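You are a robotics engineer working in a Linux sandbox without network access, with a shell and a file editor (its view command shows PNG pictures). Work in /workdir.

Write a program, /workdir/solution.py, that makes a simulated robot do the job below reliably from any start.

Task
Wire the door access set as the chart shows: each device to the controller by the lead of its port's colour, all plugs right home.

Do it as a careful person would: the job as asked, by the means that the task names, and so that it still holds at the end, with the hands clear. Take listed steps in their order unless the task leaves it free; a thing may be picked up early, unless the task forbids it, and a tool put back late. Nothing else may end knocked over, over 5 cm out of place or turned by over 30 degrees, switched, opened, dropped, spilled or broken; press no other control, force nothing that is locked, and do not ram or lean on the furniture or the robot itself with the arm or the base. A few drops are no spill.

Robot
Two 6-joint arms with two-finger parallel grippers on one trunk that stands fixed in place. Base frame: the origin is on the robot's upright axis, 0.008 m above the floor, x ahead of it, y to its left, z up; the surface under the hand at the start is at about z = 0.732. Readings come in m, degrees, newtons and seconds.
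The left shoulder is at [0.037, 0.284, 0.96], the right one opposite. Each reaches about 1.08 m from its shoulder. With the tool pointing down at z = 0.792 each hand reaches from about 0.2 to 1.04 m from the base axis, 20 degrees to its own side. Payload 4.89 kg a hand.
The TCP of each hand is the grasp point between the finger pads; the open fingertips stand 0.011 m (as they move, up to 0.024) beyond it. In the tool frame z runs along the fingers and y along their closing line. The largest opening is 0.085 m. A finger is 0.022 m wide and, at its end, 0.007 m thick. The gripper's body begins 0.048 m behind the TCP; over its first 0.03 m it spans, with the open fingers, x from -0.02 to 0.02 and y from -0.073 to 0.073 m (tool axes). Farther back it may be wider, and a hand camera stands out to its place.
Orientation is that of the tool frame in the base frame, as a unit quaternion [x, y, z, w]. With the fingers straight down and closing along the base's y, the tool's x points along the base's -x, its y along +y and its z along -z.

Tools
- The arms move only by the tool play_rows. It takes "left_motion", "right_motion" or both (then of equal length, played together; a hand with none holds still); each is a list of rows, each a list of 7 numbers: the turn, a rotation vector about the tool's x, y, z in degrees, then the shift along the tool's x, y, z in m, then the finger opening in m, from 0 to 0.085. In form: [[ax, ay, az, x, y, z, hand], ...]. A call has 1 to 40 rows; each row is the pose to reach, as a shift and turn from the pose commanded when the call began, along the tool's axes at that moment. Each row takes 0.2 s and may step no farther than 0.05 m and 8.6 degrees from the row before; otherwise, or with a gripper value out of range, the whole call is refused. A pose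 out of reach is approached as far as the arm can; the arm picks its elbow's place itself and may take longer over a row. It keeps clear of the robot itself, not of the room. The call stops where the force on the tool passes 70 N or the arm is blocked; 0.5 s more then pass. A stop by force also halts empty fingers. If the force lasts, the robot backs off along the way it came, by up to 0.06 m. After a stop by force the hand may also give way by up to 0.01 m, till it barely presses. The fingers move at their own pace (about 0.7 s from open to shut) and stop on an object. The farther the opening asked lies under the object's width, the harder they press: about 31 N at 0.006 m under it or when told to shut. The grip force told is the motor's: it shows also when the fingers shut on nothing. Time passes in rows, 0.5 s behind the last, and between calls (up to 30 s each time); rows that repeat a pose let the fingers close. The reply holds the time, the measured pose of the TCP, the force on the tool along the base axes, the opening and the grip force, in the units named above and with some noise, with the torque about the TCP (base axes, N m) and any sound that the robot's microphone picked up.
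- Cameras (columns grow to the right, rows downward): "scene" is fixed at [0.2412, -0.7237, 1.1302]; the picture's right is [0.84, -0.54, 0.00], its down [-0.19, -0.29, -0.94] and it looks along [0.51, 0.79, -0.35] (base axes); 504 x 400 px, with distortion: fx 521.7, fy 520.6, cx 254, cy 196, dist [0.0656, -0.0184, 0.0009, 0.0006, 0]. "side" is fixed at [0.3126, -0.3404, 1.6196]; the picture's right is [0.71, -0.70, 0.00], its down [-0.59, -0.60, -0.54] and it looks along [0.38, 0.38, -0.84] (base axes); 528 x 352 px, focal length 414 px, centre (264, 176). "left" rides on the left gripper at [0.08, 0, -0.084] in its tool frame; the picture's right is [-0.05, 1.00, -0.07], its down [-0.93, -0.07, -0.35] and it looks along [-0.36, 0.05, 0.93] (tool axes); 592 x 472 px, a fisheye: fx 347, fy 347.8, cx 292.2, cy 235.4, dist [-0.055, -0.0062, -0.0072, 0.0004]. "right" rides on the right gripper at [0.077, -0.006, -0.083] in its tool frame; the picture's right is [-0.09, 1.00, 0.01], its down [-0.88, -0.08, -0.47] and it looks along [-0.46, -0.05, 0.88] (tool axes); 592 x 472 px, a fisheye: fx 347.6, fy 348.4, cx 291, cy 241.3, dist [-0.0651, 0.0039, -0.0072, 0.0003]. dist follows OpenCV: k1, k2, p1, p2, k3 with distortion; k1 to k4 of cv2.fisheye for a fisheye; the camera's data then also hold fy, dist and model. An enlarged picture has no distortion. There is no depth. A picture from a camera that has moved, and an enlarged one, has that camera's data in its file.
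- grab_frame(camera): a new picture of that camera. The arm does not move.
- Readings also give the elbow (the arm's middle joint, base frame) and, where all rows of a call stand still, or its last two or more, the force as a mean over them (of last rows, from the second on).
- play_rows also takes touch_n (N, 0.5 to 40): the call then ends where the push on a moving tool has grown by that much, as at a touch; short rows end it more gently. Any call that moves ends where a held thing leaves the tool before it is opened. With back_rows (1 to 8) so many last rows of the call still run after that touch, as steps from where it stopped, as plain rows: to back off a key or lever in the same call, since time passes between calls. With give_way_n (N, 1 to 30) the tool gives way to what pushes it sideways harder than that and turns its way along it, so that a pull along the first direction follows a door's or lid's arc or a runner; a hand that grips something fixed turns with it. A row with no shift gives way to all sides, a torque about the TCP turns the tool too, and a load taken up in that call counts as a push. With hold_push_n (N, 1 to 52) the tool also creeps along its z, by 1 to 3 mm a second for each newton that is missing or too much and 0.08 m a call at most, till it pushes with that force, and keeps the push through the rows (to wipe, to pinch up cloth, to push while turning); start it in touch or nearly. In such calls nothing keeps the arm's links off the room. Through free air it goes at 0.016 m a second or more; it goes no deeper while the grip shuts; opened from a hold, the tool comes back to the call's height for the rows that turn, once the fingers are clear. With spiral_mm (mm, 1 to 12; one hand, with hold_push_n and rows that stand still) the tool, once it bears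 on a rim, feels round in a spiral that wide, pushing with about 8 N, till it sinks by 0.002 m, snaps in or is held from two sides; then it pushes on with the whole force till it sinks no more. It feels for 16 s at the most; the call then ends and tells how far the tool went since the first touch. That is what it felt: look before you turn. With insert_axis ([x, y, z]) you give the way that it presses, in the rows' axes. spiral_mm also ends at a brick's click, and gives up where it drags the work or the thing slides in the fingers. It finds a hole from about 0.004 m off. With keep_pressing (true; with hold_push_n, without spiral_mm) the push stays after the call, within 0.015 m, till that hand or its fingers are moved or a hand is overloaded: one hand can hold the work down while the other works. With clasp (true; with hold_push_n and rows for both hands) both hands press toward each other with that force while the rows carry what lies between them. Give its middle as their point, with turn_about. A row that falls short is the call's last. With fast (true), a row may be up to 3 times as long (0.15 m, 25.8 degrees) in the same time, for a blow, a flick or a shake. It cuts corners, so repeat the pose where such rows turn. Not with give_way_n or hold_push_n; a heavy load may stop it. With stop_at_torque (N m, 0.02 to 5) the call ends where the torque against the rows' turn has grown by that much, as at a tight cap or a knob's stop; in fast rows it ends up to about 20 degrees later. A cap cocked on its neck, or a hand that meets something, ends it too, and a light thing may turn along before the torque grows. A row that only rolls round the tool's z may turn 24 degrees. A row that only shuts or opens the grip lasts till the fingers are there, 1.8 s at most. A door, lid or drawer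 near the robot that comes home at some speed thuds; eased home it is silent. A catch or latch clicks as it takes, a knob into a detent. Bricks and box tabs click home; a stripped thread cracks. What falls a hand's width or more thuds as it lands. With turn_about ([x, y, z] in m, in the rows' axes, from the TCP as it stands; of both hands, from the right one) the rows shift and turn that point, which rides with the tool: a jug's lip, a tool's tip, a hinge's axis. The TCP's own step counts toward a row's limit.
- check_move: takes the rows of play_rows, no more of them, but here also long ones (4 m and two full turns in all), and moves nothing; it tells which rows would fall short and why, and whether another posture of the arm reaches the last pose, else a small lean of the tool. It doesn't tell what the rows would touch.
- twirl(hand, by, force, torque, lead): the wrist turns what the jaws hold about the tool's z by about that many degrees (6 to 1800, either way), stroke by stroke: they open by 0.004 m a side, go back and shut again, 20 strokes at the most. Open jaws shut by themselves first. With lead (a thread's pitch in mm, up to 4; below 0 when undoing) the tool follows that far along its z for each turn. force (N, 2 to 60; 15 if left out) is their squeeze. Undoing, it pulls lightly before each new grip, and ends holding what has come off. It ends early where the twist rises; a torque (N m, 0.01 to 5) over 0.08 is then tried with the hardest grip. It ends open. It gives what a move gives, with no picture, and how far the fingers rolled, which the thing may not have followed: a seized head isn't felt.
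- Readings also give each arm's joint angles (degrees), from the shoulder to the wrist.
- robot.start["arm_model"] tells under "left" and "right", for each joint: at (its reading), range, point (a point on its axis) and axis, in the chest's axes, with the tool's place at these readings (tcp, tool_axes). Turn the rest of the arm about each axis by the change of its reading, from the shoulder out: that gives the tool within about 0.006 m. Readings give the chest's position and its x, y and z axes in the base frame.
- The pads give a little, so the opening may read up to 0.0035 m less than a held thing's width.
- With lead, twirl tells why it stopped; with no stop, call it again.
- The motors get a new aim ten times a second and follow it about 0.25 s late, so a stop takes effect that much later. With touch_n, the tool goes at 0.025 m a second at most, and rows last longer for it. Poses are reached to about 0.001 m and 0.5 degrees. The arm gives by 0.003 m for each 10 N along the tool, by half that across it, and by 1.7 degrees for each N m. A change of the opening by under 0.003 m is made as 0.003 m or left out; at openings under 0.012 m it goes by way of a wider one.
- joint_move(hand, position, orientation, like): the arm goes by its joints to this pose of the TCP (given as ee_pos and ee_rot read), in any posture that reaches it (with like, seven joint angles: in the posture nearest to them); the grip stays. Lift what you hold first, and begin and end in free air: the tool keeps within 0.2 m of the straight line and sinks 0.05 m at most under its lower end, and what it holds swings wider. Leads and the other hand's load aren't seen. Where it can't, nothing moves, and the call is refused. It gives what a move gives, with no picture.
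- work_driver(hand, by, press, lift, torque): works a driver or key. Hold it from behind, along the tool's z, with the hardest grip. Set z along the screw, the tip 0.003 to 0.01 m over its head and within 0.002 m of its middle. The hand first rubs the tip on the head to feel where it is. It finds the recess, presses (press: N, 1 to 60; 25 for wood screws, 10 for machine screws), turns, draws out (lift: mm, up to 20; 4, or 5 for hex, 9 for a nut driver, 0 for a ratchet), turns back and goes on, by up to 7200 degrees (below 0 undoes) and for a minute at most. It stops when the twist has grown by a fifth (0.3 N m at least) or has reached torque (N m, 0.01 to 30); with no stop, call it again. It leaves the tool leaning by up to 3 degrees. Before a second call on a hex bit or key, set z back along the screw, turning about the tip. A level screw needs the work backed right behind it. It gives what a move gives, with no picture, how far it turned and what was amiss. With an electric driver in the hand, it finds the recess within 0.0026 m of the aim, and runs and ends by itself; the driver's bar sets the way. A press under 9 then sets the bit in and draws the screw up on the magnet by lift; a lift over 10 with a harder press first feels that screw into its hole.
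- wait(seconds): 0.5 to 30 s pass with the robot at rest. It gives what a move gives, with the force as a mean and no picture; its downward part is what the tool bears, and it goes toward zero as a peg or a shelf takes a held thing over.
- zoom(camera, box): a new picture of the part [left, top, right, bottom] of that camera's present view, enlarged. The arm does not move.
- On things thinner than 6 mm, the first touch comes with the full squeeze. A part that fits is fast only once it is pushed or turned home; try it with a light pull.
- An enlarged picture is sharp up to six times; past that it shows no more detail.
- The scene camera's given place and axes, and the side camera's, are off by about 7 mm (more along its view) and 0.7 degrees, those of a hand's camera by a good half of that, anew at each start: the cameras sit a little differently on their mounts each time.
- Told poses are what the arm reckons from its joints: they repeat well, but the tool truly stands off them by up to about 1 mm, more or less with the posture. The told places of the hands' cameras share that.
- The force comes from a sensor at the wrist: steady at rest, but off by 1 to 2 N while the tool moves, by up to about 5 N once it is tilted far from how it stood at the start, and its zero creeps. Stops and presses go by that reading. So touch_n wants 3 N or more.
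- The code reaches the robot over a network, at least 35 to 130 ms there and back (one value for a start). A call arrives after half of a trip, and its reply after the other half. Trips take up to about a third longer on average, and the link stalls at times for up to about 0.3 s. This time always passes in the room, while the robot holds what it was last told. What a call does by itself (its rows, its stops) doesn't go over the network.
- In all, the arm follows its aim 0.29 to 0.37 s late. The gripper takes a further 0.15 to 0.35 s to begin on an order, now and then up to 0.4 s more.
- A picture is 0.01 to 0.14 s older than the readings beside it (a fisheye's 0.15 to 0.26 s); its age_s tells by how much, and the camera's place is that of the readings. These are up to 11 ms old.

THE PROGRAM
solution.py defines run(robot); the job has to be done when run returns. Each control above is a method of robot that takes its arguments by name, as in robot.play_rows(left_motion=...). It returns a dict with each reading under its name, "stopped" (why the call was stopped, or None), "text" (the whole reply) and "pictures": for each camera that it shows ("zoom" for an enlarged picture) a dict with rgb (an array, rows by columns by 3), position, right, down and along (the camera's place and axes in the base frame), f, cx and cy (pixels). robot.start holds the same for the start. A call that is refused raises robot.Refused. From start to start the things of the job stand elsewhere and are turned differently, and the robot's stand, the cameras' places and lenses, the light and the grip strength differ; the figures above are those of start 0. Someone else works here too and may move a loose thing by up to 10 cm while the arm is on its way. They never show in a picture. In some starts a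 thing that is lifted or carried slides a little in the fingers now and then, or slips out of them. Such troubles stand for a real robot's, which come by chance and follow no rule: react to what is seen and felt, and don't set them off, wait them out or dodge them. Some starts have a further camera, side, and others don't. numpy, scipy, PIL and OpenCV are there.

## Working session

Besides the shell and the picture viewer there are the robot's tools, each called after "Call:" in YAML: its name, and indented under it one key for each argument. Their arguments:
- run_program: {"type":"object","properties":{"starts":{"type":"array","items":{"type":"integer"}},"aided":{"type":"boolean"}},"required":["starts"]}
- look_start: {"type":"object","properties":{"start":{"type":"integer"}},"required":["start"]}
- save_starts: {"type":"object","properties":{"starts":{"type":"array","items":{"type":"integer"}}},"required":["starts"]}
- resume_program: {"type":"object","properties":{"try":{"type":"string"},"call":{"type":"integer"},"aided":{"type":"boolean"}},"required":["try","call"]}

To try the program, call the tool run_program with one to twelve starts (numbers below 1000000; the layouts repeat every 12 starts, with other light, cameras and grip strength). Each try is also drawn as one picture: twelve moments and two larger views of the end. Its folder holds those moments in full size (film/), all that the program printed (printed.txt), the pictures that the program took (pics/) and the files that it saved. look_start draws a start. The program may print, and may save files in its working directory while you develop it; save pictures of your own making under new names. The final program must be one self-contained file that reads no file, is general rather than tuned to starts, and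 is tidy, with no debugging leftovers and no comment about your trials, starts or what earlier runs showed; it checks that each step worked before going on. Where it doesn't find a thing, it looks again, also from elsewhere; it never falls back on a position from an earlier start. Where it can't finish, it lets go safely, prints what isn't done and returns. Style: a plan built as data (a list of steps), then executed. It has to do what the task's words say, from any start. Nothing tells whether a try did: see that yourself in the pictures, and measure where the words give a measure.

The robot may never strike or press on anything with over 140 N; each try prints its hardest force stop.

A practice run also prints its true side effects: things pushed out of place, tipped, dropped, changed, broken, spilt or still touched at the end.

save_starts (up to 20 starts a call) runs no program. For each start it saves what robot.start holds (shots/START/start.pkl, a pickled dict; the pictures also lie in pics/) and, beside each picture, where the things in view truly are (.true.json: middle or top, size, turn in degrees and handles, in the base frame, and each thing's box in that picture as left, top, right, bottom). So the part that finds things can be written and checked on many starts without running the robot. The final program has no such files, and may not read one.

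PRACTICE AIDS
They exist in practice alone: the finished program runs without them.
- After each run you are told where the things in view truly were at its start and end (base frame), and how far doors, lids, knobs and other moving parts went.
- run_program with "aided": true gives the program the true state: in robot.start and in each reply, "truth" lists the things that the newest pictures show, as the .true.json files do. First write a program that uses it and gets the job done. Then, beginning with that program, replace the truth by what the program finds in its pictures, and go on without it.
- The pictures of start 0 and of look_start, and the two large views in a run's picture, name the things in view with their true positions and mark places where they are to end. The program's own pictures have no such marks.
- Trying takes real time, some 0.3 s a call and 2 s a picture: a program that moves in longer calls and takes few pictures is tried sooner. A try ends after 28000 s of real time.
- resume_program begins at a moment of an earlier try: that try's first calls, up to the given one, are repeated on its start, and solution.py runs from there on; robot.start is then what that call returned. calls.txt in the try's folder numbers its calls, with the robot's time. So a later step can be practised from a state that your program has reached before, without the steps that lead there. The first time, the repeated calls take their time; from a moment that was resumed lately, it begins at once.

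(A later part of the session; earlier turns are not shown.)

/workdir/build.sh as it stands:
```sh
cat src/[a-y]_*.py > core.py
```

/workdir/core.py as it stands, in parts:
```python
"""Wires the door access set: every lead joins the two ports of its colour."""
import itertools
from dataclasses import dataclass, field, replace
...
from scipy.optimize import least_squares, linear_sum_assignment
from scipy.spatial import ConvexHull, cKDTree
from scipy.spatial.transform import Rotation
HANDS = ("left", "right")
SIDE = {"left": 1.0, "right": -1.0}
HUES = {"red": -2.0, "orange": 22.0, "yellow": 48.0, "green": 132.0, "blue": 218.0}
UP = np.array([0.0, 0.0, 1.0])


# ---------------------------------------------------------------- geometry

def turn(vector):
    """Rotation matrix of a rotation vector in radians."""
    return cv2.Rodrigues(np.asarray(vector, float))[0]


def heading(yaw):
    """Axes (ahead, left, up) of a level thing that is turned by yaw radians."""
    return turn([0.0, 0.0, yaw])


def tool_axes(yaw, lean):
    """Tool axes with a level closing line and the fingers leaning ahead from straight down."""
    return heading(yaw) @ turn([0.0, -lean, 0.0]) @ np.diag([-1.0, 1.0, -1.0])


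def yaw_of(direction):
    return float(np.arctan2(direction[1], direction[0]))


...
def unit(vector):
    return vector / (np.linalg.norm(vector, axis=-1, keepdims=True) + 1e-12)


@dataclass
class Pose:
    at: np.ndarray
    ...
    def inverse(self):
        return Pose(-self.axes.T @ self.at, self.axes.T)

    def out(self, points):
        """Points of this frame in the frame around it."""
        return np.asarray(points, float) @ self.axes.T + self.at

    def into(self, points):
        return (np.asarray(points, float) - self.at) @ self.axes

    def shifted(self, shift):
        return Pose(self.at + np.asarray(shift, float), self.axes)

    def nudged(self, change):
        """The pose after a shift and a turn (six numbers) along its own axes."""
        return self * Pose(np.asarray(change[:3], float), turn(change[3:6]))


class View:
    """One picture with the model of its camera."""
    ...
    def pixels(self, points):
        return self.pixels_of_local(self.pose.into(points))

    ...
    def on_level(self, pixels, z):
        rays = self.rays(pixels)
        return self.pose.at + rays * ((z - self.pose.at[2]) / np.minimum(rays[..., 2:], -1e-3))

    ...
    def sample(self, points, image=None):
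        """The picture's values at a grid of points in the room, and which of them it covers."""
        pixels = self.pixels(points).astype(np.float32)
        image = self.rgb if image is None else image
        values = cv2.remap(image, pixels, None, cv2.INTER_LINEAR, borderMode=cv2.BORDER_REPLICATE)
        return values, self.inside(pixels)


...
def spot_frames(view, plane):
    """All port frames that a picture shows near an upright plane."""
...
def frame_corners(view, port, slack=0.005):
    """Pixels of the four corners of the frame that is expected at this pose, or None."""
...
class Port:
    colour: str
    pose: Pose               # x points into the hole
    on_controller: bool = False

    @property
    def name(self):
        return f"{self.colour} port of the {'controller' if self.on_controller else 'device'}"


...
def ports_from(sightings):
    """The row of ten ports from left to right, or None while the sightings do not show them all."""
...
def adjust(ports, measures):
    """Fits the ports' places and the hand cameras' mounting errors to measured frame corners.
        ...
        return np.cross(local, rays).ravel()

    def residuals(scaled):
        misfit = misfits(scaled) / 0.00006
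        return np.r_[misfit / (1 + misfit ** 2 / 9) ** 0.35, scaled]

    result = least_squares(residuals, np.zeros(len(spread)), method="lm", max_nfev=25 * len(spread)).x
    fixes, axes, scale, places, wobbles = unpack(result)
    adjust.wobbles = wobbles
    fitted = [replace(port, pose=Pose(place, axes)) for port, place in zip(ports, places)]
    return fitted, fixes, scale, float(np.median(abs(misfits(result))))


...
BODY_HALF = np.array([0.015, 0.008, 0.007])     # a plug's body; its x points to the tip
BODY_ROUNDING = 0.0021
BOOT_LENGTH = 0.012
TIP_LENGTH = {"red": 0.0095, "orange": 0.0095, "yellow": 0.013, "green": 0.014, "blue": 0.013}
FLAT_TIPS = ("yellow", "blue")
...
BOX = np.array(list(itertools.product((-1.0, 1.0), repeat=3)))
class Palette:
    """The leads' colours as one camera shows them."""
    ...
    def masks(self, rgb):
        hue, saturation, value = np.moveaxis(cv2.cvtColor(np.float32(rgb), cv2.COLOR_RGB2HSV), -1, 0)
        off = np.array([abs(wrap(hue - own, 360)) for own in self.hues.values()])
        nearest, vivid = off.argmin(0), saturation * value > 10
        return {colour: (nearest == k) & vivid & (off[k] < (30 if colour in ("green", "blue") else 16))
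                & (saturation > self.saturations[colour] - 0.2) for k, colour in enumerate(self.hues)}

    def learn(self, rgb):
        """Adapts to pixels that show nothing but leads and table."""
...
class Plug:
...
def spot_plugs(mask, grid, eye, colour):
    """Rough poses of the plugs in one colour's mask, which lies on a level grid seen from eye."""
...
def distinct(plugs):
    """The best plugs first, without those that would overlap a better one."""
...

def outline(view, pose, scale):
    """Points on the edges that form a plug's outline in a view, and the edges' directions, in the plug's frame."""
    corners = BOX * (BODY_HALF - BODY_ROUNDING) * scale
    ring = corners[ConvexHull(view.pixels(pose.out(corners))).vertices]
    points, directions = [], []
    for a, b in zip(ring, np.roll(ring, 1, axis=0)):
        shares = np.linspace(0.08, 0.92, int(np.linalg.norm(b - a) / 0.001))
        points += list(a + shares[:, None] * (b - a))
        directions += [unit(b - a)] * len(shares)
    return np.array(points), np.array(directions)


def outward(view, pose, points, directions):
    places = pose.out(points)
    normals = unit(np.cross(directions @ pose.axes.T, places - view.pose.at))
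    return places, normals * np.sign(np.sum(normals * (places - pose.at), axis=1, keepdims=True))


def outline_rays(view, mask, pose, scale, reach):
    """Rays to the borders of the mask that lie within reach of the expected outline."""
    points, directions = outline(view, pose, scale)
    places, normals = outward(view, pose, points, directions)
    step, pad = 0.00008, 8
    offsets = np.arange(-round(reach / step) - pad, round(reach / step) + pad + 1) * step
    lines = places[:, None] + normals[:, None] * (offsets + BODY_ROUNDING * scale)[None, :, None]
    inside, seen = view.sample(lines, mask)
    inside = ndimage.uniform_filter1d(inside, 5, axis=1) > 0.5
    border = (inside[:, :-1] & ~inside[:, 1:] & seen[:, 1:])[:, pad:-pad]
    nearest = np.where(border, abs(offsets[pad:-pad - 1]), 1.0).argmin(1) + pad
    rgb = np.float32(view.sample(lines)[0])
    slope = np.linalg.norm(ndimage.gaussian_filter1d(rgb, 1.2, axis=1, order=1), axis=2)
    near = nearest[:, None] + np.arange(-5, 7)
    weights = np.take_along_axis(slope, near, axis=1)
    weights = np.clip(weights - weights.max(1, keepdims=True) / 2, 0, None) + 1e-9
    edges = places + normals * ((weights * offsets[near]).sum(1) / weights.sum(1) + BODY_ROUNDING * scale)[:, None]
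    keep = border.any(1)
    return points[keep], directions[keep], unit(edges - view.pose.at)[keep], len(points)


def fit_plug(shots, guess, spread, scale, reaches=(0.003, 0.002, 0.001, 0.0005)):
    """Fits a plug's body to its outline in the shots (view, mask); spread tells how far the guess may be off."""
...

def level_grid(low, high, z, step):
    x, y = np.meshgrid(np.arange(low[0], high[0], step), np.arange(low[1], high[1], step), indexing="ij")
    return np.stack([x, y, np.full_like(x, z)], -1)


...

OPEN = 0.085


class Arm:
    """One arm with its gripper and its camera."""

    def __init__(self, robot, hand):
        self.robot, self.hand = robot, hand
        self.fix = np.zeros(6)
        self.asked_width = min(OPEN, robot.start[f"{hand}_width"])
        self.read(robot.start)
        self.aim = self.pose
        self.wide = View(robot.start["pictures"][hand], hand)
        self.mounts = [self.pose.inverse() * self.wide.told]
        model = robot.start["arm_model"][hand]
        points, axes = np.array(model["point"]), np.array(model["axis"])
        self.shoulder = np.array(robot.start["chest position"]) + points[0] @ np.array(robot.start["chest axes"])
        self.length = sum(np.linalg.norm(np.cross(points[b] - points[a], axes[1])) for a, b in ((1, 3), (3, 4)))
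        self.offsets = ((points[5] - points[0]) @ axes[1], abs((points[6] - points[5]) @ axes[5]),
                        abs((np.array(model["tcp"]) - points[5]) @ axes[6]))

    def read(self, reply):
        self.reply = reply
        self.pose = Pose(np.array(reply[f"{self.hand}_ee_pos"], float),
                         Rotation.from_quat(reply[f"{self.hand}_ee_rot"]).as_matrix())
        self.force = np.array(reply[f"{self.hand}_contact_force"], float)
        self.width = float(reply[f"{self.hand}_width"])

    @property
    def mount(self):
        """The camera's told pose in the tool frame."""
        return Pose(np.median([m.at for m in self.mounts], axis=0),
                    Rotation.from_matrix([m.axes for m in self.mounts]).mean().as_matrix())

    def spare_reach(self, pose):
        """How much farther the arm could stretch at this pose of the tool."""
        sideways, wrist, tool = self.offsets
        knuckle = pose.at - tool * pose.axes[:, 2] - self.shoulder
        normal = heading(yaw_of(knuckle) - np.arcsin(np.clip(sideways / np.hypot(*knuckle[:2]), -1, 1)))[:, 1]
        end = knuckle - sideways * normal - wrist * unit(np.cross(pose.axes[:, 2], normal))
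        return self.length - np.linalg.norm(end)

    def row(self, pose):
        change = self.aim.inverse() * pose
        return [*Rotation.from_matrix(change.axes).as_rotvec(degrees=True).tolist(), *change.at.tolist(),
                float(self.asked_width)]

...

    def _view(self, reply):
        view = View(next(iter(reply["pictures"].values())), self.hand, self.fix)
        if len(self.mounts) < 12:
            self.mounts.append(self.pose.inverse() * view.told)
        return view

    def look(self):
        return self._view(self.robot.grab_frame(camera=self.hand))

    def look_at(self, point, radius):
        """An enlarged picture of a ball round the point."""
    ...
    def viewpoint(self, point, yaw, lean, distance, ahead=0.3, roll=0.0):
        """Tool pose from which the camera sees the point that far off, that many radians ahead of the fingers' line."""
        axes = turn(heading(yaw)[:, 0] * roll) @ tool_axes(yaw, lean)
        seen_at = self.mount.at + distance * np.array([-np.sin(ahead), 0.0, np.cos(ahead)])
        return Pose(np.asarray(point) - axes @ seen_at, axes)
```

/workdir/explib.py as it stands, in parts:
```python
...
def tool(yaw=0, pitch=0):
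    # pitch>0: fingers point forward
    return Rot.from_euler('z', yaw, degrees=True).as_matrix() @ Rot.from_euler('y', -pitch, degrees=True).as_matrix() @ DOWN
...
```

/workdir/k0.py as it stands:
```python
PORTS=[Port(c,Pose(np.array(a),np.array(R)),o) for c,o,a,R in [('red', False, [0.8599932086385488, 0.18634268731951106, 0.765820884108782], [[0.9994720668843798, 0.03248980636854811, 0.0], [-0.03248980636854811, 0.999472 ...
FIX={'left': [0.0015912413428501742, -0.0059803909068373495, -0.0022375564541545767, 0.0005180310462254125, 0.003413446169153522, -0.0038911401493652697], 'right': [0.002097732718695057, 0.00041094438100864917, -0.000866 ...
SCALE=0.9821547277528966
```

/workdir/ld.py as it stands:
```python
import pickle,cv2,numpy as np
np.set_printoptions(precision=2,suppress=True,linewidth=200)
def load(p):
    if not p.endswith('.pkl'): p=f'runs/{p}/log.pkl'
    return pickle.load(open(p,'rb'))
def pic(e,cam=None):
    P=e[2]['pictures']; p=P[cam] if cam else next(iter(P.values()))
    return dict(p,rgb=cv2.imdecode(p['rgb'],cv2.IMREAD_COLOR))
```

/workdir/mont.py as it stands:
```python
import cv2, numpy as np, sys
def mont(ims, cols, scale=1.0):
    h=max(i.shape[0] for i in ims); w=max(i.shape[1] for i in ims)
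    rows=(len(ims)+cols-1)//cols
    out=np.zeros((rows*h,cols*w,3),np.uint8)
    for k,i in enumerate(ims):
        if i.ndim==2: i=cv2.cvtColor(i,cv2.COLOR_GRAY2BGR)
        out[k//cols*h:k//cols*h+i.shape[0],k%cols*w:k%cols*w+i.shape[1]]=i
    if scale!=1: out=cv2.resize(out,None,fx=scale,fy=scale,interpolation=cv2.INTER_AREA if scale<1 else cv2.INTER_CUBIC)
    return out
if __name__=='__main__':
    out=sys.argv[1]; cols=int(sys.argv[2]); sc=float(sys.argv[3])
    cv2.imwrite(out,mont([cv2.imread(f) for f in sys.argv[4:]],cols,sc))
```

```bash
cd /workdir && python3 - <<'E'
import re
s=open('src/c_plugs.py').read()
a=s.index('def outline(view'); b=s.index('def level_grid')
new='''def outline(view, pose, scale):
    """Points on the edges that form a plug's outline in a view, and the edges' directions, in the plug's frame."""
    corners = BOX * (BODY_HALF - BODY_ROUNDING) * scale
    ring = corners[ConvexHull(view.pixels(pose.out(corners))).vertices]
    points, directions = [], []
    for a, b in zip(ring, np.roll(ring, 1, axis=0)):
        seen_length = np.linalg.norm(np.cross(b - a, unit(pose.into(view.pose.at) - a)))
        shares = np.linspace(0.05, 0.95, int(seen_length / 0.0005))
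        points += list(a + shares[:, None] * (b - a))
        directions += [unit(b - a)] * len(shares)
    return np.array(points), np.array(directions)


def outward(view, pose, points, directions):
    places = pose.out(points)
    normals = unit(np.cross(directions @ pose.axes.T, places - view.pose.at))
    return places, normals * np.sign(np.sum(normals * (places - pose.at), axis=1, keepdims=True))


def outline_rays(view, mask, pose, scale, reach, tool):
    """Rays to the borders of the mask that lie within reach of the expected outline, clear of the tool's pads."""
    points, directions = outline(view, pose, scale)
    if tool is not None:
        local = tool.into(pose.out(points))
        bare = (abs(local[:, 0]) > FINGER_HALF + 0.001) | (local[:, 2] > FINGER_TIP + 0.001) | (abs(directions[:, 1]) > 0.9)
        points, directions = points[bare], directions[bare]
    places, normals = outward(view, pose, points, directions)
    step, pad = 0.00008, 8
    offsets = np.arange(-round(reach / step) - pad, round(reach / step) + pad + 1) * step
    lines = places[:, None] + normals[:, None] * (offsets + BODY_ROUNDING * scale)[None, :, None]
    inside, seen = view.sample(lines, mask)
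    inside = ndimage.uniform_filter1d(inside, 5, axis=1) > 0.5
    border = (inside[:, :-1] & ~inside[:, 1:] & seen[:, 1:])[:, pad:-pad]
    nearest = np.where(border, abs(offsets[pad:-pad - 1]), 1.0).argmin(1) + pad
    rgb = np.float32(view.sample(lines)[0])
    slope = np.linalg.norm(ndimage.gaussian_filter1d(rgb - 0.7 * rgb.mean(2, keepdims=True), 1.2, axis=1, order=1), axis=2)
    near = nearest[:, None] + np.arange(-5, 7)
    weights = np.take_along_axis(slope, near, axis=1)
    weights = np.clip(weights - weights.max(1, keepdims=True) / 2, 0, None) + 1e-9
    edges = places + normals * ((weights * offsets[near]).sum(1) / weights.sum(1) + BODY_ROUNDING * scale)[:, None]
    keep = border.any(1)
    return points[keep], directions[keep], unit(edges - view.pose.at)[keep], len(points)


def fit_plug(shots, guess, spread, scale, reaches=(0.003, 0.002, 0.001, 0.0005), tool=None):
    """Fits a plug's body to its outline in the shots (view, mask); spread tells how far the guess may be off."""
    change, spread = np.zeros(6), np.asarray(spread)
    share = 0.0
    for reach in reaches:
        edges = [(view, *outline_rays(view, mask, guess.pose.nudged(change * spread), scale, reach, tool))
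                 for view, mask in shots]

        def misfits(scaled):
            pose, result = guess.pose.nudged(scaled * spread), []
            for view, points, directions, rays, _ in edges:
                places, normals = outward(view, pose, points, directions)
                depths = np.linalg.norm(places - view.pose.at, axis=1)
                result.append(np.sum(normals * rays, axis=1) * depths - BODY_ROUNDING * scale)
            return np.concatenate(result)

        def residuals(scaled):
            misfit = misfits(scaled)
            return np.r_[misfit / np.sqrt(1 + (misfit / (0.5 * reach)) ** 2) / max(0.0004, 0.4 * reach), scaled]

        change = least_squares(residuals, change, method="lm", max_nfev=100).x
        share = np.sum(abs(misfits(change)) < 0.0003) / sum(edge[-1] for edge in edges)
    return Plug(guess.colour, guess.pose.nudged(change * spread), float(share))


'''
open('src/c_plugs.py','w').write(s[:a]+new+s[b:])
s=open('src/a_base.py').read()
s=s.replace('UP = np.array([0.0, 0.0, 1.0])\n','''UP = np.array([0.0, 0.0, 1.0])
FINGER_HALF = 0.011         # half a finger's width
FINGER_THICKNESS = 0.0075
FINGER_TIP = 0.0238         # how far the tips of nearly shut fingers stand beyond the TCP
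''')
open('src/a_base.py','w').write(s)
E
sh build.sh; cat > t8.py <<'E'
from ld import *
from core import *
from mont import mont
exec(open('k0.py').read())
pal=Palette()
def eul(R): return np.round(Rotation.from_matrix(R).as_euler('ZYX', degrees=True), 1)
def shot(v, col): return (v, np.float32(pal.masks(cv2.GaussianBlur(v.rgb, (0, 0), 1))[col]))
L=load('data/ins0.pkl'); I=[i for i,e in enumerate(L) if e[0] in('zoom','grab_frame')]
ims=[]
for k,(h,col,c) in enumerate((('left', 'blue', [0.794, 0.266, 0.739]), ('left', 'blue', [0.77, 0.19, 0.739]), ('right', 'green', [0.695, -0.313, 0.739]), ('right', 'orange', [0.768, -0.161, 0.739]))):
    c=np.array(c); V=[View(pic(L[i]),h,np.array(FIX[h])) for i in I[7*k:7*k+5]]
    T=[]
    for i in I[7*k:7*k+5]:
        r=[e[2] for e in L[:i] if e[0]=='play_rows'][-1]; T.append(Pose(np.array(r[h+'_ee_pos']),Rotation.from_quat(r[h+'_ee_rot']).as_matrix()))
    g = level_grid(c - 0.06, c + 0.06, 0.739, 0.001); rgb, seen = V[0].sample(g)
    p = min(spot_plugs(pal.masks(rgb)[col] & seen, g, V[0].pose.at, col), key=lambda p: np.linalg.norm(p.pose.at - c))
    p = fit_plug([shot(v, col) for v in V[:2]], p, [.003, .003, .002, .05, .05, .1], SCALE)
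    held=T[2].inverse()*p.pose
    print(col,p.pose.at*1000,eul(p.pose.axes),'%.2f'%p.quality,'held',held.at*1000)
    for j in (2,3,4):
        g=Plug(col,T[j]*held)
        q=fit_plug([shot(V[j],col)],g,[.003,.001,.003,.01,.1,.01],SCALE,tool=T[j])
        print('   ',g.pose.into(q.pose.at)*1000,eul(g.pose.axes.T@q.pose.axes),'tip',g.pose.into(q.pose.out([0.025,0,0]))[1:]*1000,'%.2f'%q.quality)
        im=V[j].rgb[...,::-1].copy(); im[shot(V[j],col)[1]<.5]//=2
        for r in outline_rays(*shot(V[j],col),q.pose,SCALE,0.0005,T[j])[2]: cv2.circle(im,tuple(np.int32(V[j].pixels(V[j].pose.at+r))),2,(255,255,255),-1)
        ims.append(im[::-1,::-1][150:520,150:450])
cv2.imwrite('v/a.png',mont(ims,6,0.9))
E
python3 t8.py
```

```text
blue [791.85 265.55 739.04] [ 5.   0.5 -0. ] 0.81 held [-0.17  0.16 23.48]
    [ 0.24 -0.01  0.16] [-0.1 -0.2  0. ] tip [-0.04  0.24] 0.75
    [ 0.77  0.04 -0.35] [ 0.  -0.3 -0. ] tip [ 0.06 -0.21] 0.69
    [ 0.15  0.04 -0.25] [ 0.1 -1.8 -0. ] tip [0.08 0.52] 0.75
blue [765.95 181.75 738.79] [69.6 -0.1  0.2] 0.79 held [-0.35  0.74 23.91]
    [-0.06 -0.28  0.11] [ 0.1  0.1 -0.2] tip [-0.23  0.04] 0.71
    [ 0.1  -0.48  0.17] [ 0.1 -0.1 -0.2] tip [-0.42  0.21] 0.73
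    [ 0.01 -0.85  0.6 ] [ 0.1 -1.5 -0.2] tip [-0.79  1.26] 0.73
green [ 692.35 -313.19  739.  ] [5.1 0.  0.5] 0.88 held [ 0.18  0.29 25.78]
    [-0.19 -0.31  0.05] [-0.   0.3 -0. ] tip [-0.32 -0.07] 0.72
    [-0.18 -0.77  0.23] [-0.   0.1 -0.1] tip [-0.79  0.17] 0.74
    [ 0.24 -0.22  0.3 ] [ 0.1 -1.  -0. ] tip [-0.19  0.75] 0.63
orange [ 768.05 -161.04  739.01] [8.5 0.3 0.2] 0.88 held [-1.49  0.07 22.7 ]
    [ 0.06 -0.54  0.02] [ 0.1  0.1 -0.1] tip [-0.51 -0.03] 0.69
    [ 0.75 -0.44 -0.37] [ 0.  -0.3 -0.1] tip [-0.43 -0.24] 0.69
    [-0.37  0.13  0.49] [ 0.  -2.4 -0. ] tip [0.14 1.54] 0.69
```

View /workdir/v/a.png

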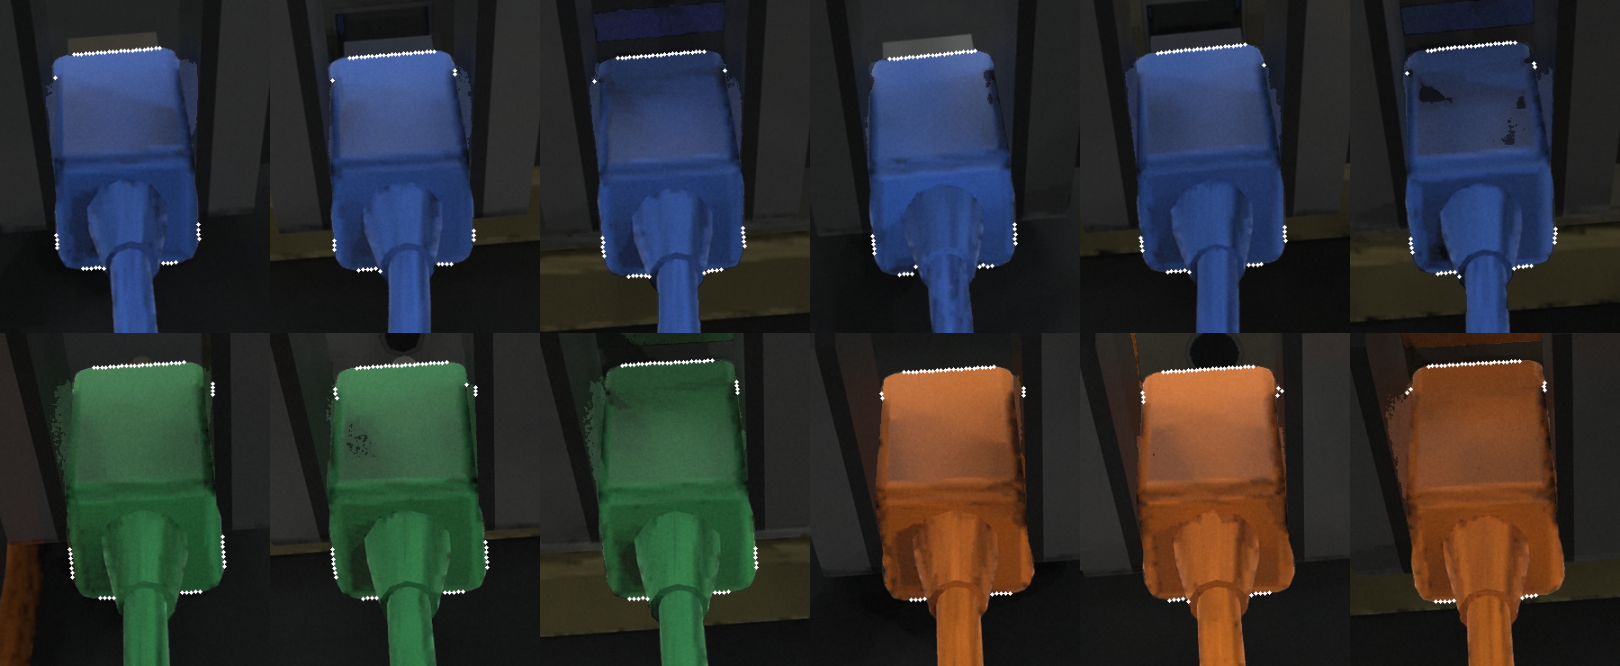

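```bash
cd /workdir && cat > t9.py <<'E'
from ld import *
from core import *
from mont import mont
exec(open('k0.py').read())
L=load('data/cal0.pkl'); I=[i for i,e in enumerate(L) if e[0] in('zoom','grab_frame')]
ims=[]
for k,pi in ((7,0),(8,0),(9,0),(16,9),(17,9),(18,9)):
    h=L[I[k]][1]['camera']; v=View(pic(L[I[k]]),h,np.array(FIX[h])); im=np.uint8(255*(v.rgb[...,::-1]/255.)**0.7).copy()
    P=PORTS[pi].pose; s=1 if pi==0 else -1
    for x,z,c in ((-0.01,-0.0338,(0,0,255)),(-0.01,-0.0238,(0,255,0)),(0,-0.0238,(255,0,0)),(0,0.025,(255,255,0))):
        for y in np.arange(-0.1,0.061,0.01): cv2.circle(im,tuple(np.int32(v.pixels(P.out([x,y*s,z])))),2,c,-1)
    ims.append(im[::-1,::-1])
cv2.imwrite('v/a.png',mont(ims,3,0.85))
E
python3 t9.py
```

```text
(no output)
```

View /workdir/v/a.png

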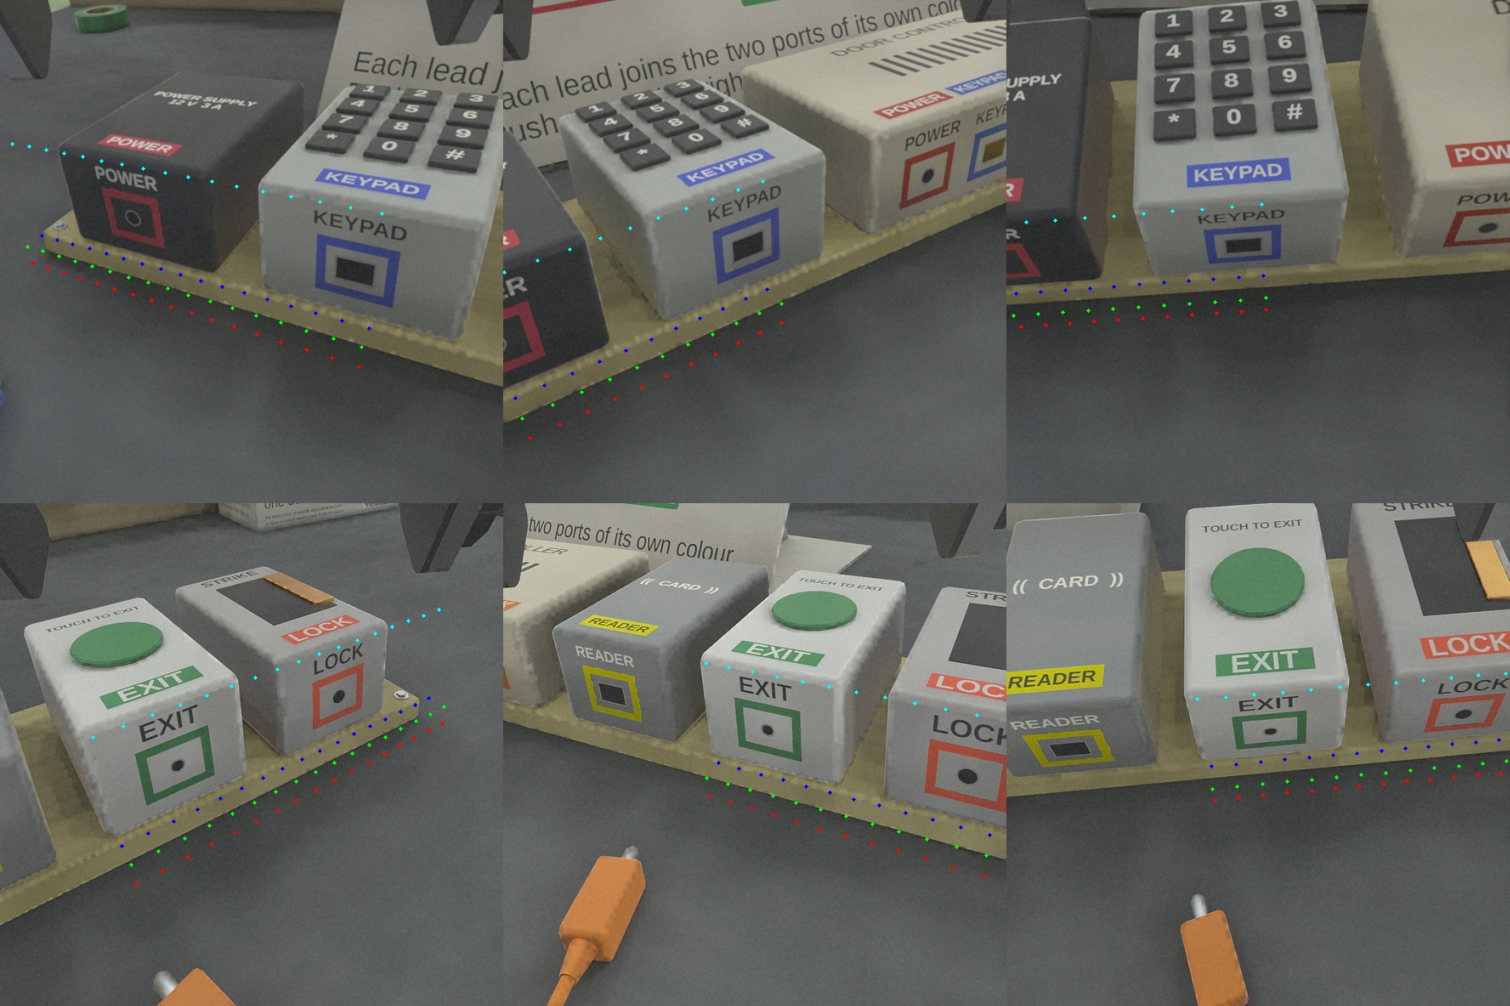

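```bash
cd /workdir && python3 - <<'E'
s=open('src/b_ports.py').read()
s=s.replace("    adjust.wobbles = wobbles\n","")
s=s.replace("    on_controller: bool = False\n","    on_controller: bool = False\n    filled: bool = False     # a plug sticks in it\n    seated: bool = False     # and is right home\n")
s=s.replace("@dataclass\nclass Port:","@dataclass(eq=False)\nclass Port:")
open('src/b_ports.py','w').write(s)

s=open('src/c_plugs.py').read()
s=s.replace("@dataclass\nclass Plug:","@dataclass(eq=False)\nclass Plug:")
open('src/c_plugs.py','w').write(s)

s=open('src/d_arm.py').read()
a=s.index('    def row(self'); b=s.index('    def _view(')
s=s[:a]+'''    def rows(self, poses):
        changes = [self.aim.inverse() * pose for pose in poses]
        return {f"{self.hand}_motion": [[*Rotation.from_matrix(change.axes).as_rotvec(degrees=True).tolist(),
                                         *change.at.tolist(), float(self.asked_width)] for change in changes]}

    def arrive(self, reply, target):
        """Takes in the reply to a move; tells why it stopped early, or None."""
        self.read(reply)
        astray = np.linalg.norm(self.pose.at - target.at) > 0.003 + 0.0003 * np.linalg.norm(self.force)
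        self.aim = self.pose if reply["stopped"] or astray or self.pose.angle_to(target) > 0.05 else target
        return reply["stopped"]

    def play(self, poses, **options):
        return self.arrive(self.robot.play_rows(**self.rows(poses), **options), poses[-1])

    def go(self, *targets, width=None, step=0.04, rest=0, **options):
        """Moves in straight lines through the targets, at most step metres a row."""
        if width is not None:
            self.asked_width = width
        poses = [pose for start, end in zip((self.aim, *targets), targets)
                 for pose in between(start, end, row_count(start, end, step))] + [targets[-1]] * rest
        for first in range(0, len(poses), MOST_ROWS):
            stopped = self.play(poses[first:first + MOST_ROWS], **options)
            if stopped:
                return stopped
        return None

    def settle(self, target, within=0.0004):
        """Takes out what is left between the reading and a target close by."""
        for _ in range(2):
            if np.linalg.norm(self.pose.at - target.at) > within:
                self.aim = self.pose
                self.go(target, step=0.004)
        self.aim = self.pose

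    def heard(self, sound):
        return any(line.startswith("heard") and sound in line for line in self.reply["text"].splitlines())

'''+s[b:]
s=s.replace('''OPEN = 0.085

''','''OPEN = 0.085
MOST_ROWS = 40


def row_count(start, end, step):
    return max(1, int(np.ceil(max(np.linalg.norm(end.at - start.at) / step, start.angle_to(end) / 0.14))))


def between(start, end, count):
    swing = Rotation.from_matrix(start.axes.T @ end.axes).as_rotvec()
    return [Pose(start.at + (end.at - start.at) * share, start.axes @ turn(swing * share))
            for share in np.arange(1, count + 1) / count]


def together(targets, rest=0):
    """Moves open, empty hands at once, each in a straight line; targets maps the arms to their poses."""
    count = max(row_count(arm.aim, target, 0.045) for arm, target in targets.items())
    paths = {arm: between(arm.aim, target, count) + [target] * rest for arm, target in targets.items()}
    for first in range(0, count + rest, MOST_ROWS):
        rows = {}
        for arm, path in paths.items():
            arm.asked_width = OPEN
            rows.update(arm.rows(path[first:first + MOST_ROWS]))
        reply = arm.robot.play_rows(**rows)
        for arm, path in paths.items():
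            arm.arrive(reply, path[:first + MOST_ROWS][-1])
        if reply["stopped"]:
            return reply["stopped"]
    return None

''')
open('src/d_arm.py','w').write(s)

s=open('src/a_base.py').read()
s=s.replace('''    def nudged(self''','''    def angle_to(self, other):
        return float(Rotation.from_matrix(self.axes.T @ other.axes).magnitude())

    @property
    def yaw(self):
        return yaw_of(self.axes[:, 0])

    def nudged(self''')
open('src/a_base.py','w').write(s)
E
cat > src/e_site.py <<'E'


# ---------------------------------------------------------------- the work place

PORT_HEIGHT = 0.034         # of the ports over the table, at full scale
CABLE_RADIUS = 0.0025


def shadow(view, points):
    """Mask of the pixels that the hull of these points covers."""
    hull = cv2.convexHull(np.int32(np.clip(view.pixels(points), -3000, 3000) * 8))
    return cv2.fillConvexPoly(np.zeros(view.rgb.shape[:2], np.uint8), hull, 1, shift=3) > 0


def disc(radius):
    return cv2.getStructuringElement(cv2.MORPH_ELLIPSE, (2 * round(radius) + 1,) * 2)


class Board:
    """The devices on their board, as measured."""

    def __init__(self, ports, scale):
        self.ports, self.scale = ports, scale
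        self.half = BODY_HALF * scale
        self.pose = Pose((ports[0].pose.at + ports[-1].pose.at) / 2, ports[0].pose.axes)
        self.half_length = np.linalg.norm(ports[0].pose.at - self.pose.at) + 0.06
        self.table_guess = self.pose.at[2] - PORT_HEIGHT * scale
        self.plug_bottoms = []

    @property
    def table(self):
        """Height of the table top, from the plugs seen lying on it."""
        return float(np.median([z for z in self.plug_bottoms if abs(z - self.table_guess) < 0.003] or self.table_guess))

    def blocks(self, points, margin):
        """Which points lie over the board or within a margin of it."""
        local = self.pose.into(points)
        return (local[..., 0] > -margin) & (abs(local[..., 1]) < self.half_length + margin)

    def seat(self, port):
        """Pose of a plug that is right home in the port."""
        return Pose(port.pose.out([-self.half[0], 0.0, 0.0]), port.pose.axes)

    def empty_ports(self, colour):
        return [port for port in self.ports if port.colour == colour and not port.filled]


class Map:
    """The leads in one picture, laid on a level grid."""

    def __init__(self, view, palette, board, grid):
        self.view, self.grid, self.board = view, grid, board
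        self.step = float(np.linalg.norm(grid[1, 0] - grid[0, 0]))
        self.origin = Pose(grid[0, 0], heading(yaw_of(grid[1, 0] - grid[0, 0])))
        self.rgb, self.seen = view.sample(grid, cv2.GaussianBlur(view.rgb, (0, 0), 0.7))
        self.open = self.seen & ~board.blocks(grid, 0.005)
        self.masks = {colour: mask & self.open for colour, mask in palette.masks(self.rgb).items()}

    def cells(self, points):
        """Rows and columns of points in the room."""
        return self.origin.into(points)[..., :2] / self.step

    def values(self, image, points):
        return ndimage.map_coordinates(np.float32(image), np.moveaxis(self.cells(points), -1, 0), order=1)

    def covered(self, points):
        """Mask of the cells that the hull of these points hides."""
        return self.view.sample(self.grid, np.uint8(shadow(self.view, points)))[0] > 0

    def loose_plugs(self, colour):
        mask = self.masks[colour]
        for port in self.board.ports:
            if port.filled:
                mask = mask & ~self.covered(port.pose.out(BOX * [0.018, 0.008, 0.007] - [0.018, 0, 0]))
        return spot_plugs(mask, self.grid, self.view.pose.at, colour)

    def breaks(self, colour):
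        """In how many places another lead lies across this one."""
        labels, _ = ndimage.label(self.masks[colour], np.ones((3, 3)))
        pieces = np.flatnonzero(np.bincount(labels.ravel()) * self.step ** 2 > 3e-5)[1:]
        near = sum(cv2.dilate(np.uint8(labels == piece), disc(0.008 / self.step)) for piece in pieces)
        others = np.any([mask for name, mask in self.masks.items() if name != colour], axis=0)
        return ndimage.label(ndimage.binary_dilation((near > 1) & others, iterations=3))[1]

    def cable(self, plug, length=0.06, stride=0.004):
        """Level poses along the cable behind a plug, from the end of its boot on; their x points to the plug."""
        ridge = cv2.GaussianBlur(np.float32(self.masks[plug.colour]), (0, 0), 0.002 / self.step)
        at, yaw = plug.pose.out([-self.board.half[0] - BOOT_LENGTH, 0, 0]), plug.pose.yaw
        at = self.view.on_level(self.view.pixels(at), self.origin.at[2])
        bends = np.linspace(-0.4, 0.4, 17)
        poses = []
        for _ in range(int(length / stride)):
            ways = -np.c_[np.cos(yaw + bends), np.sin(yaw + bends), 0 * bends]
            scores = self.values(ridge, at + ways * np.array([1.0, 2.0, 3.0])[:, None, None] * stride).mean(0)
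            best = np.argmax(scores - 0.3 * bends ** 2)
            if scores[best] < 0.15:
                break
            at, yaw = at + ways[best] * stride, yaw + bends[best]
            poses.append(Pose(at, heading(yaw)))
        return poses

    def obstacles(self, plug, others):
        """Masks of the cables and of the solid things round a plug."""
        half = self.board.half
        own = np.uint8(self.covered(plug.pose.out(BOX * (half + 0.0004 + self.step)))
                       | self.covered(plug.pose.out(BOX * [0.008, 0.0058, 0.004] - [half[0] + 0.008, 0, 0])))
        cable = [pose.at for pose in self.cable(plug)]
        if cable:
            cv2.polylines(own, [np.int32(np.rint(self.cells(cable)[:, ::-1]))], False, 1, round(0.009 / self.step))
        rest = [np.uint8(mask & (own == 0)) for mask in self.masks.values()]
        cables = cv2.morphologyEx(np.max(rest, axis=0), cv2.MORPH_OPEN, disc(0.001 / self.step)) > 0
        solids = np.any([cv2.morphologyEx(mask, cv2.MORPH_OPEN, disc(0.0055 / self.step)) for mask in rest], axis=0)
        for other in others:
            tip = TIP_LENGTH[other.colour] / 2
            solids |= self.covered(other.pose.out(BOX * (half - 0.001)))
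            solids |= self.covered(other.pose.out(BOX * [tip, 0.006 if other.colour in FLAT_TIPS else 0.002, 0.002]
                                                  + [half[0] + tip, 0, 0]))
        for port in self.board.ports:
            if port.filled:
                solids |= self.covered(port.pose.out(BOX * [0.023, 0.013, 0.007] - [0.023, 0, 0]))
        return cables, solids | self.board.blocks(self.grid, 0.008)


@dataclass
class Grip:
    """Where the fingertips go: a level pose between them, their opening, and how troublesome that place is."""
    place: Pose
    opening: float
    cost: float


BLOCKED = 6.0               # a grip that costs more is not tried


def best_grip(ground, obstacles, choices):
    """The least troublesome of the grips, given the masks of cables and solids on a map."""
    cables, solids = obstacles
    closeness = cv2.GaussianBlur(np.float32(cables) + 2 * np.float32(solids), (0, 0), 0.002 / ground.step)

    def cost(grip):
        edge = grip.opening / 2
        x, y = np.meshgrid(np.arange(-FINGER_HALF, FINGER_HALF + 0.0001, 0.001),
                           np.linspace(-1, 1, 41) * (edge + FINGER_THICKNESS))
        points = grip.place.out(np.stack([x, y, 0 * x], -1))
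        cable, solid, close, seen = (ground.values(image, points) for image in (cables, solids, closeness, ground.seen))
        inside = abs(y) < edge - 0.001
        return (grip.cost + 0.12 * cable[inside].sum() + min(2.0, 0.05 * cable[~inside].sum())
                + 0.8 * solid.sum() + 0.01 * close.sum() + 0.01 * (1 - seen).sum())

    return min((replace(grip, cost=cost(grip)) for grip in choices), key=lambda grip: grip.cost, default=None)


def body_grips(plug):
    level = Pose(plug.pose.at, heading(plug.pose.yaw))
    gaps = (0.0018, 0.003, 0.005)
    return [Grip(level.nudged([-back, (left - right) / 2, 0, 0, 0, 0]), 2 * BODY_HALF[1] + left + right,
                 abs(back - 0.002) * 150 + 0.001 / left + 0.001 / right)
            for back in (0.0, 0.002, 0.005, 0.008, 0.011) for left in gaps for right in gaps]


def cable_grips(cable):
    return [Grip(pose, opening, 0.12 * index + 0.012 / opening)
            for index, pose in enumerate(cable[1:]) for opening in (0.013, 0.018)]
E
cat > src/f_job.py <<'E'


# ---------------------------------------------------------------- the job

LEANS = (0.2, 0.28, 0.36, 0.44, 0.52)
SPARE_REACH = 0.015
LIFT = 0.055
HOVER = 0.045
MOST_PUSH = 55.0
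SWEEPS = (((0.28, 0.04, 0.74, 0.9), (0.16, 0.16, 0.74, 0.93), (0.04, 0.28, 0.74, 0.9)),      # left y, right y, x, z
          ((0.1, 0.38, 0.76, 0.9), (0.22, 0.22, 0.76, 0.88), (0.38, 0.1, 0.76, 0.9)),
          ((0.33, 0.0, 0.7, 0.92), (0.19, 0.19, 0.7, 0.9), (0.0, 0.33, 0.7, 0.92)))
PORT_VIEWS = ((0.5, 6, 0.0, 0.45, 0.2, 0.0), (0, 4, 0.0, 0.45, 0.2, 0.0),                    # ports for the left and
              (0.5, 8.5, 0.5, 0.6, 0.2, 0.0), (1.5, 7.5, 0.0, 0.5, 0.22, 0.4),               # right hand, yaw, lean,
              (1, 8, 0.0, 0.2, 0.24, 0.0), (1.5, 7.5, 0.0, 0.5, 0.22, -0.4),                 # distance, roll
              (1, 8, -0.5, 0.6, 0.22, 0.0), (1.5, 7.5, 0.0, 0.8, 0.27, 0.0),
              (5, 9, 0.0, 0.45, 0.2, 0.0), (3, 8.5, 0.0, 0.45, 0.2, 0.0))
LOOKOUTS = ((0.17, 0.19, 0.19, 0.33), (0.26, 0.36, 0.36, 0.36), (0.12, 0.3, 0.02, 0.3),      # before the board,
            (0.12, 0.02, 0.3, 0.3), (0.3, 0.15, 0.15, 0.33))                                 # left y, right y, height


class Trouble(Exception):
    """A step did not work."""


@dataclass
class Move:
    """One plug's way to its port."""
    port: Port
    arm: Arm
    lean: float
    plug: Plug
    direct: bool = True      # it can go to the port in one grip
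    grip: Grip = None
    held: Pose = None        # the plug's pose in the tool frame
    shots: list = field(default_factory=list)


def backed(pose, distance):
    """A tool pose, drawn back along the fingers."""
    return pose.shifted(-distance * pose.axes[:, 2])


def tips_at(point, yaw, lean):
    return backed(Pose(np.asarray(point, float), tool_axes(yaw, lean)), FINGER_TIP)


class Job:
    def __init__(self, robot):
        self.robot = robot
        self.arms = [Arm(robot, hand) for hand in HANDS]
        self.palettes = {hand: Palette() for hand in HANDS}
        self.ports, self.board = [], None
        self.maps, self.loose = [], []
        self.failures = Counter()

    # ------------------------------------------------------------ looking

    @staticmethod
    def parking(arm):
        return Pose(np.array([0.6, 0.45 * SIDE[arm.hand], 1.0]), tool_axes(0.0, 0.1))

    def bring(self, arm, pose):
        """Takes one hand to a pose in free air and the other one out of its way."""
        if together({other: pose if other is arm else self.parking(other) for other in self.arms}):
            arm.go(pose)
        if np.linalg.norm(arm.pose.at - pose.at) > 0.03:
            raise Trouble(f"the {arm.hand} hand did not get there")

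    def view_from_above(self, arm, pose, slant, radius):
        choices = [arm.viewpoint(pose.at, yaw, lean, 0.2, max(slant, lean - 0.05) - lean)
                   for yaw in (np.clip(pose.yaw, -1.4, 1.4), 0.0) for lean in (0.0, 0.1, 0.2, 0.3, 0.4)]
        self.bring(arm, max(choices, key=lambda choice: min(arm.spare_reach(choice), SPARE_REACH)))
        return arm.look_at(pose.at, radius)

    def shot(self, view, colour):
        return view, np.float32(self.palettes[view.hand].masks(cv2.GaussianBlur(view.rgb, (0, 0), 1.0))[colour])

    def find_ports(self):
        sightings = []
        for sweep in SWEEPS:
            for *sideways, x, z in sweep[::-1]:
                together({arm: Pose(np.array([x, y * SIDE[arm.hand], z]), tool_axes(0.0, 0.6))
                          for arm, y in zip(self.arms, sideways)})
                for arm in self.arms:
                    middle = np.array([x + 0.14, arm.pose.at[1], 0.775])
                    sightings += spot_frames(arm.look_at(middle, 0.17), Pose(middle, np.eye(3)))
            self.ports = ports_from(sightings) or []
            if self.ports:
                return
        raise Trouble("the ten ports were not found")

    def measure_ports(self):
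        """Measures the ports' frames from many sides, which also shows how the cameras sit on the hands."""
        measures = []

        def measure(arm, middle):
            view = arm.look_at(middle, 0.085)
            for index, port in enumerate(self.ports):
                corners = frame_corners(view, port.pose, 0.014) if view.inside(view.pixels(port.pose.at), 20) else None
                if corners is not None:
                    measures.append((view, index, corners))

        facing = self.ports[0].pose.yaw
        for *indices, yaw, lean, distance, roll in PORT_VIEWS:
            middles = {arm: (self.ports[int(index)].pose.at + self.ports[int(index + 0.5)].pose.at) / 2
                       for arm, index in zip(self.arms, indices)}
            together({arm: arm.viewpoint(middle, facing + yaw, lean, distance, 0.35, roll)
                      for arm, middle in middles.items()}, rest=1)
            for arm, middle in middles.items():
                measure(arm, middle)
        for index, port in enumerate(self.ports):
            arm = self.arms[int(port.pose.at[1] < 0)]
            for yaw in (0.3, -0.3, 0.0):
                if sum(seen == index for _, seen, _ in measures) < 2:
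                    self.bring(arm, arm.viewpoint(port.pose.at, facing + yaw, 0.6, 0.2, 0.35))
                    measure(arm, port.pose.at)
            if not any(seen == index for _, seen, _ in measures):
                raise Trouble(f"the {port.name} could not be measured")
        self.ports, fixes, scale, misfit = adjust(self.ports, measures)
        if misfit > 0.0005:
            raise Trouble("the views of the ports do not agree")
        for arm in self.arms:
            arm.fix = fixes[arm.hand]
        self.board = Board(self.ports, scale)
        note("ports", f"n {len(measures)} scale {scale:.3f} mis {misfit * 1e3:.3f}", ports=[(p.colour, p.on_controller, p.pose.at, p.pose.axes) for p in self.ports], fixes=fixes, scale=scale)  # DEV

    def survey(self, lookout=LOOKOUTS[0]):
        """Finds the loose plugs with both hands' cameras."""
        before, *sideways, height = lookout
        front = self.board.pose.at[0]
        together({arm: arm.viewpoint([front - before, y * SIDE[arm.hand], self.board.table], 0.0, -0.15, height, 0.15)
                  for arm, y in zip(self.arms, sideways)})
        seam = np.mean([arm.pose.at[1] for arm in self.arms])
        first, self.maps = not self.maps, []
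        note("survey", filled=[p.filled for p in self.ports], table=self.board.table)  # DEV
        for arm, (low, high) in zip(self.arms, ((seam - 0.08, 0.66), (-0.66, seam + 0.08))):
            view, palette = arm.look(), self.palettes[arm.hand]
            grid = level_grid((front - 0.36, low), (front + 0.1, high), self.board.table + self.board.half[2], 0.001)
            if first:
                ground = Map(view, palette, self.board, grid)
                palette.learn(ground.rgb * (ground.seen & (self.board.pose.into(grid)[..., 0] < -0.02))[..., None])
            self.maps.append(Map(view, palette, self.board, grid))
        self.loose = [plug for colour in HUES if self.board.empty_ports(colour)
                      for plug in distinct([plug for ground in self.maps for plug in ground.loose_plugs(colour)])
                      [:len(self.board.empty_ports(colour))]]
        note("loose", " ".join(f"{p.colour[0]}{p.quality:.2f}" for p in self.loose) + (" MISSING" if len(self.loose) < sum(not p.filled for p in self.ports) else ""), plugs=[(p.colour, p.pose.at, p.pose.yaw) for p in self.loose])  # DEV

    # ------------------------------------------------------------ choosing

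    def map_of(self, plug):
        return min(self.maps, key=lambda ground: abs(ground.view.pose.at[1] - plug.pose.at[1]))

    def others(self, plug):
        return [other for other in self.loose if np.linalg.norm((other.pose.at - plug.pose.at)[:2]) > 0.012]

    def carrier(self, poses, leans=LEANS):
        """The arm and the lean with which a plug is best held at all these poses, and whether they are in reach."""
        def trouble(choice):
            arm, lean = choice
            spare = min(arm.spare_reach(tips_at(pose.at + height * UP, pose.yaw, lean))
                        for pose in poses for height in (-0.005, LIFT))
            crossing = max(-pose.at[1] * SIDE[arm.hand] for pose in poses)
            return max(0.0, SPARE_REACH - spare, crossing - 0.24), abs(lean) + 0.5 * crossing

        best = min(itertools.product(self.arms, leans), key=trouble)
        return *best, trouble(best)[0] == 0

    def pairs(self, colour):
        """The loose plugs of a lead with their ports, so that its two ends do not cross."""
        ports = self.board.empty_ports(colour)
        plugs = sorted((plug for plug in self.loose if plug.colour == colour),
                       key=lambda plug: -plug.pose.out([-0.04, 0, 0])[1])
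        if len(plugs) == 1:
            ports.sort(key=lambda port: np.linalg.norm(port.pose.at - plugs[0].pose.at))
        return list(zip(plugs, ports))

    def buried(self, colour):
        """Roughly how many loose plugs this lead will cover once it is plugged in."""
        a, b = (port.pose for port in self.ports if port.colour == colour)
        controls = np.array([a.out([-0.02, 0, 0]), a.out([-0.21, 0, 0]), b.out([-0.21, 0, 0]), b.out([-0.02, 0, 0])])
        t = np.linspace(0, 1, 60)[:, None]
        curve = np.hstack([(1 - t) ** 3, 3 * t * (1 - t) ** 2, 3 * t * t * (1 - t), t ** 3]) @ controls
        return sum(np.exp(-(np.linalg.norm((curve - plug.pose.at)[:, :2], axis=1).min() / 0.028) ** 2)
                   for plug in self.loose if plug.colour != colour)

    def choose(self):
        """The next move: a lead that is begun or lies on top, a plug that is free, an end that leads the way."""
        ranked = []
        for colour in HUES:
            pairs = self.pairs(colour)
            if not pairs:
                continue
            begun = len(self.board.empty_ports(colour)) == 1
            cost = (1.5 * sum(ground.breaks(colour) for ground in self.maps) + 2.0 * self.buried(colour)
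                    - 4.0 * begun + 8.0 * (not begun and len(pairs) == 1))
            leftward = sum(port.pose.at[1] - plug.pose.at[1] for plug, port in pairs) > 0
            for index, (plug, port) in enumerate(pairs):
                ground = self.map_of(plug)
                grip = best_grip(ground, ground.obstacles(plug, self.others(plug)), body_grips(plug))
                passes = len(pairs) == 2 and (port.pose.at[1] - pairs[1 - index][0].pose.at[1]) * (1 - 2 * index) < 0.04
                trails = len(pairs) == 2 and leftward == bool(index)
                ranked.append((cost + 0.5 * min(grip.cost, 10.0) + 5.0 * passes + 0.5 * trails
                               + 2.0 * self.failures[port], plug, port))
        if not ranked:
            raise Trouble("no loose plug is in sight")
        _, plug, port = min(ranked, key=lambda entry: entry[0])
        arm, lean, direct = self.carrier([plug.pose, self.board.seat(port)])
        if not direct:
            arm, lean, _ = self.carrier([plug.pose], (0.0, 0.2, -0.2, 0.4, -0.4))
        note("choose", f"{port.name} {arm.hand} lean {lean} direct {direct} at {np.round(plug.pose.at[:2], 3)} yaw {np.degrees(plug.pose.yaw):.0f} | " + " ".join(f"{p.colour[0]}{c:.1f}" for c, p, _ in ranked))  # DEV
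        return Move(port, arm, lean, plug, direct)

    # ------------------------------------------------------------ picking up

    def examine(self, move):
        """Looks at the plug from close above and settles where to grip it."""
        plug, board = move.plug, self.board
        view = self.view_from_above(move.arm, plug.pose, 0.2, 0.085)
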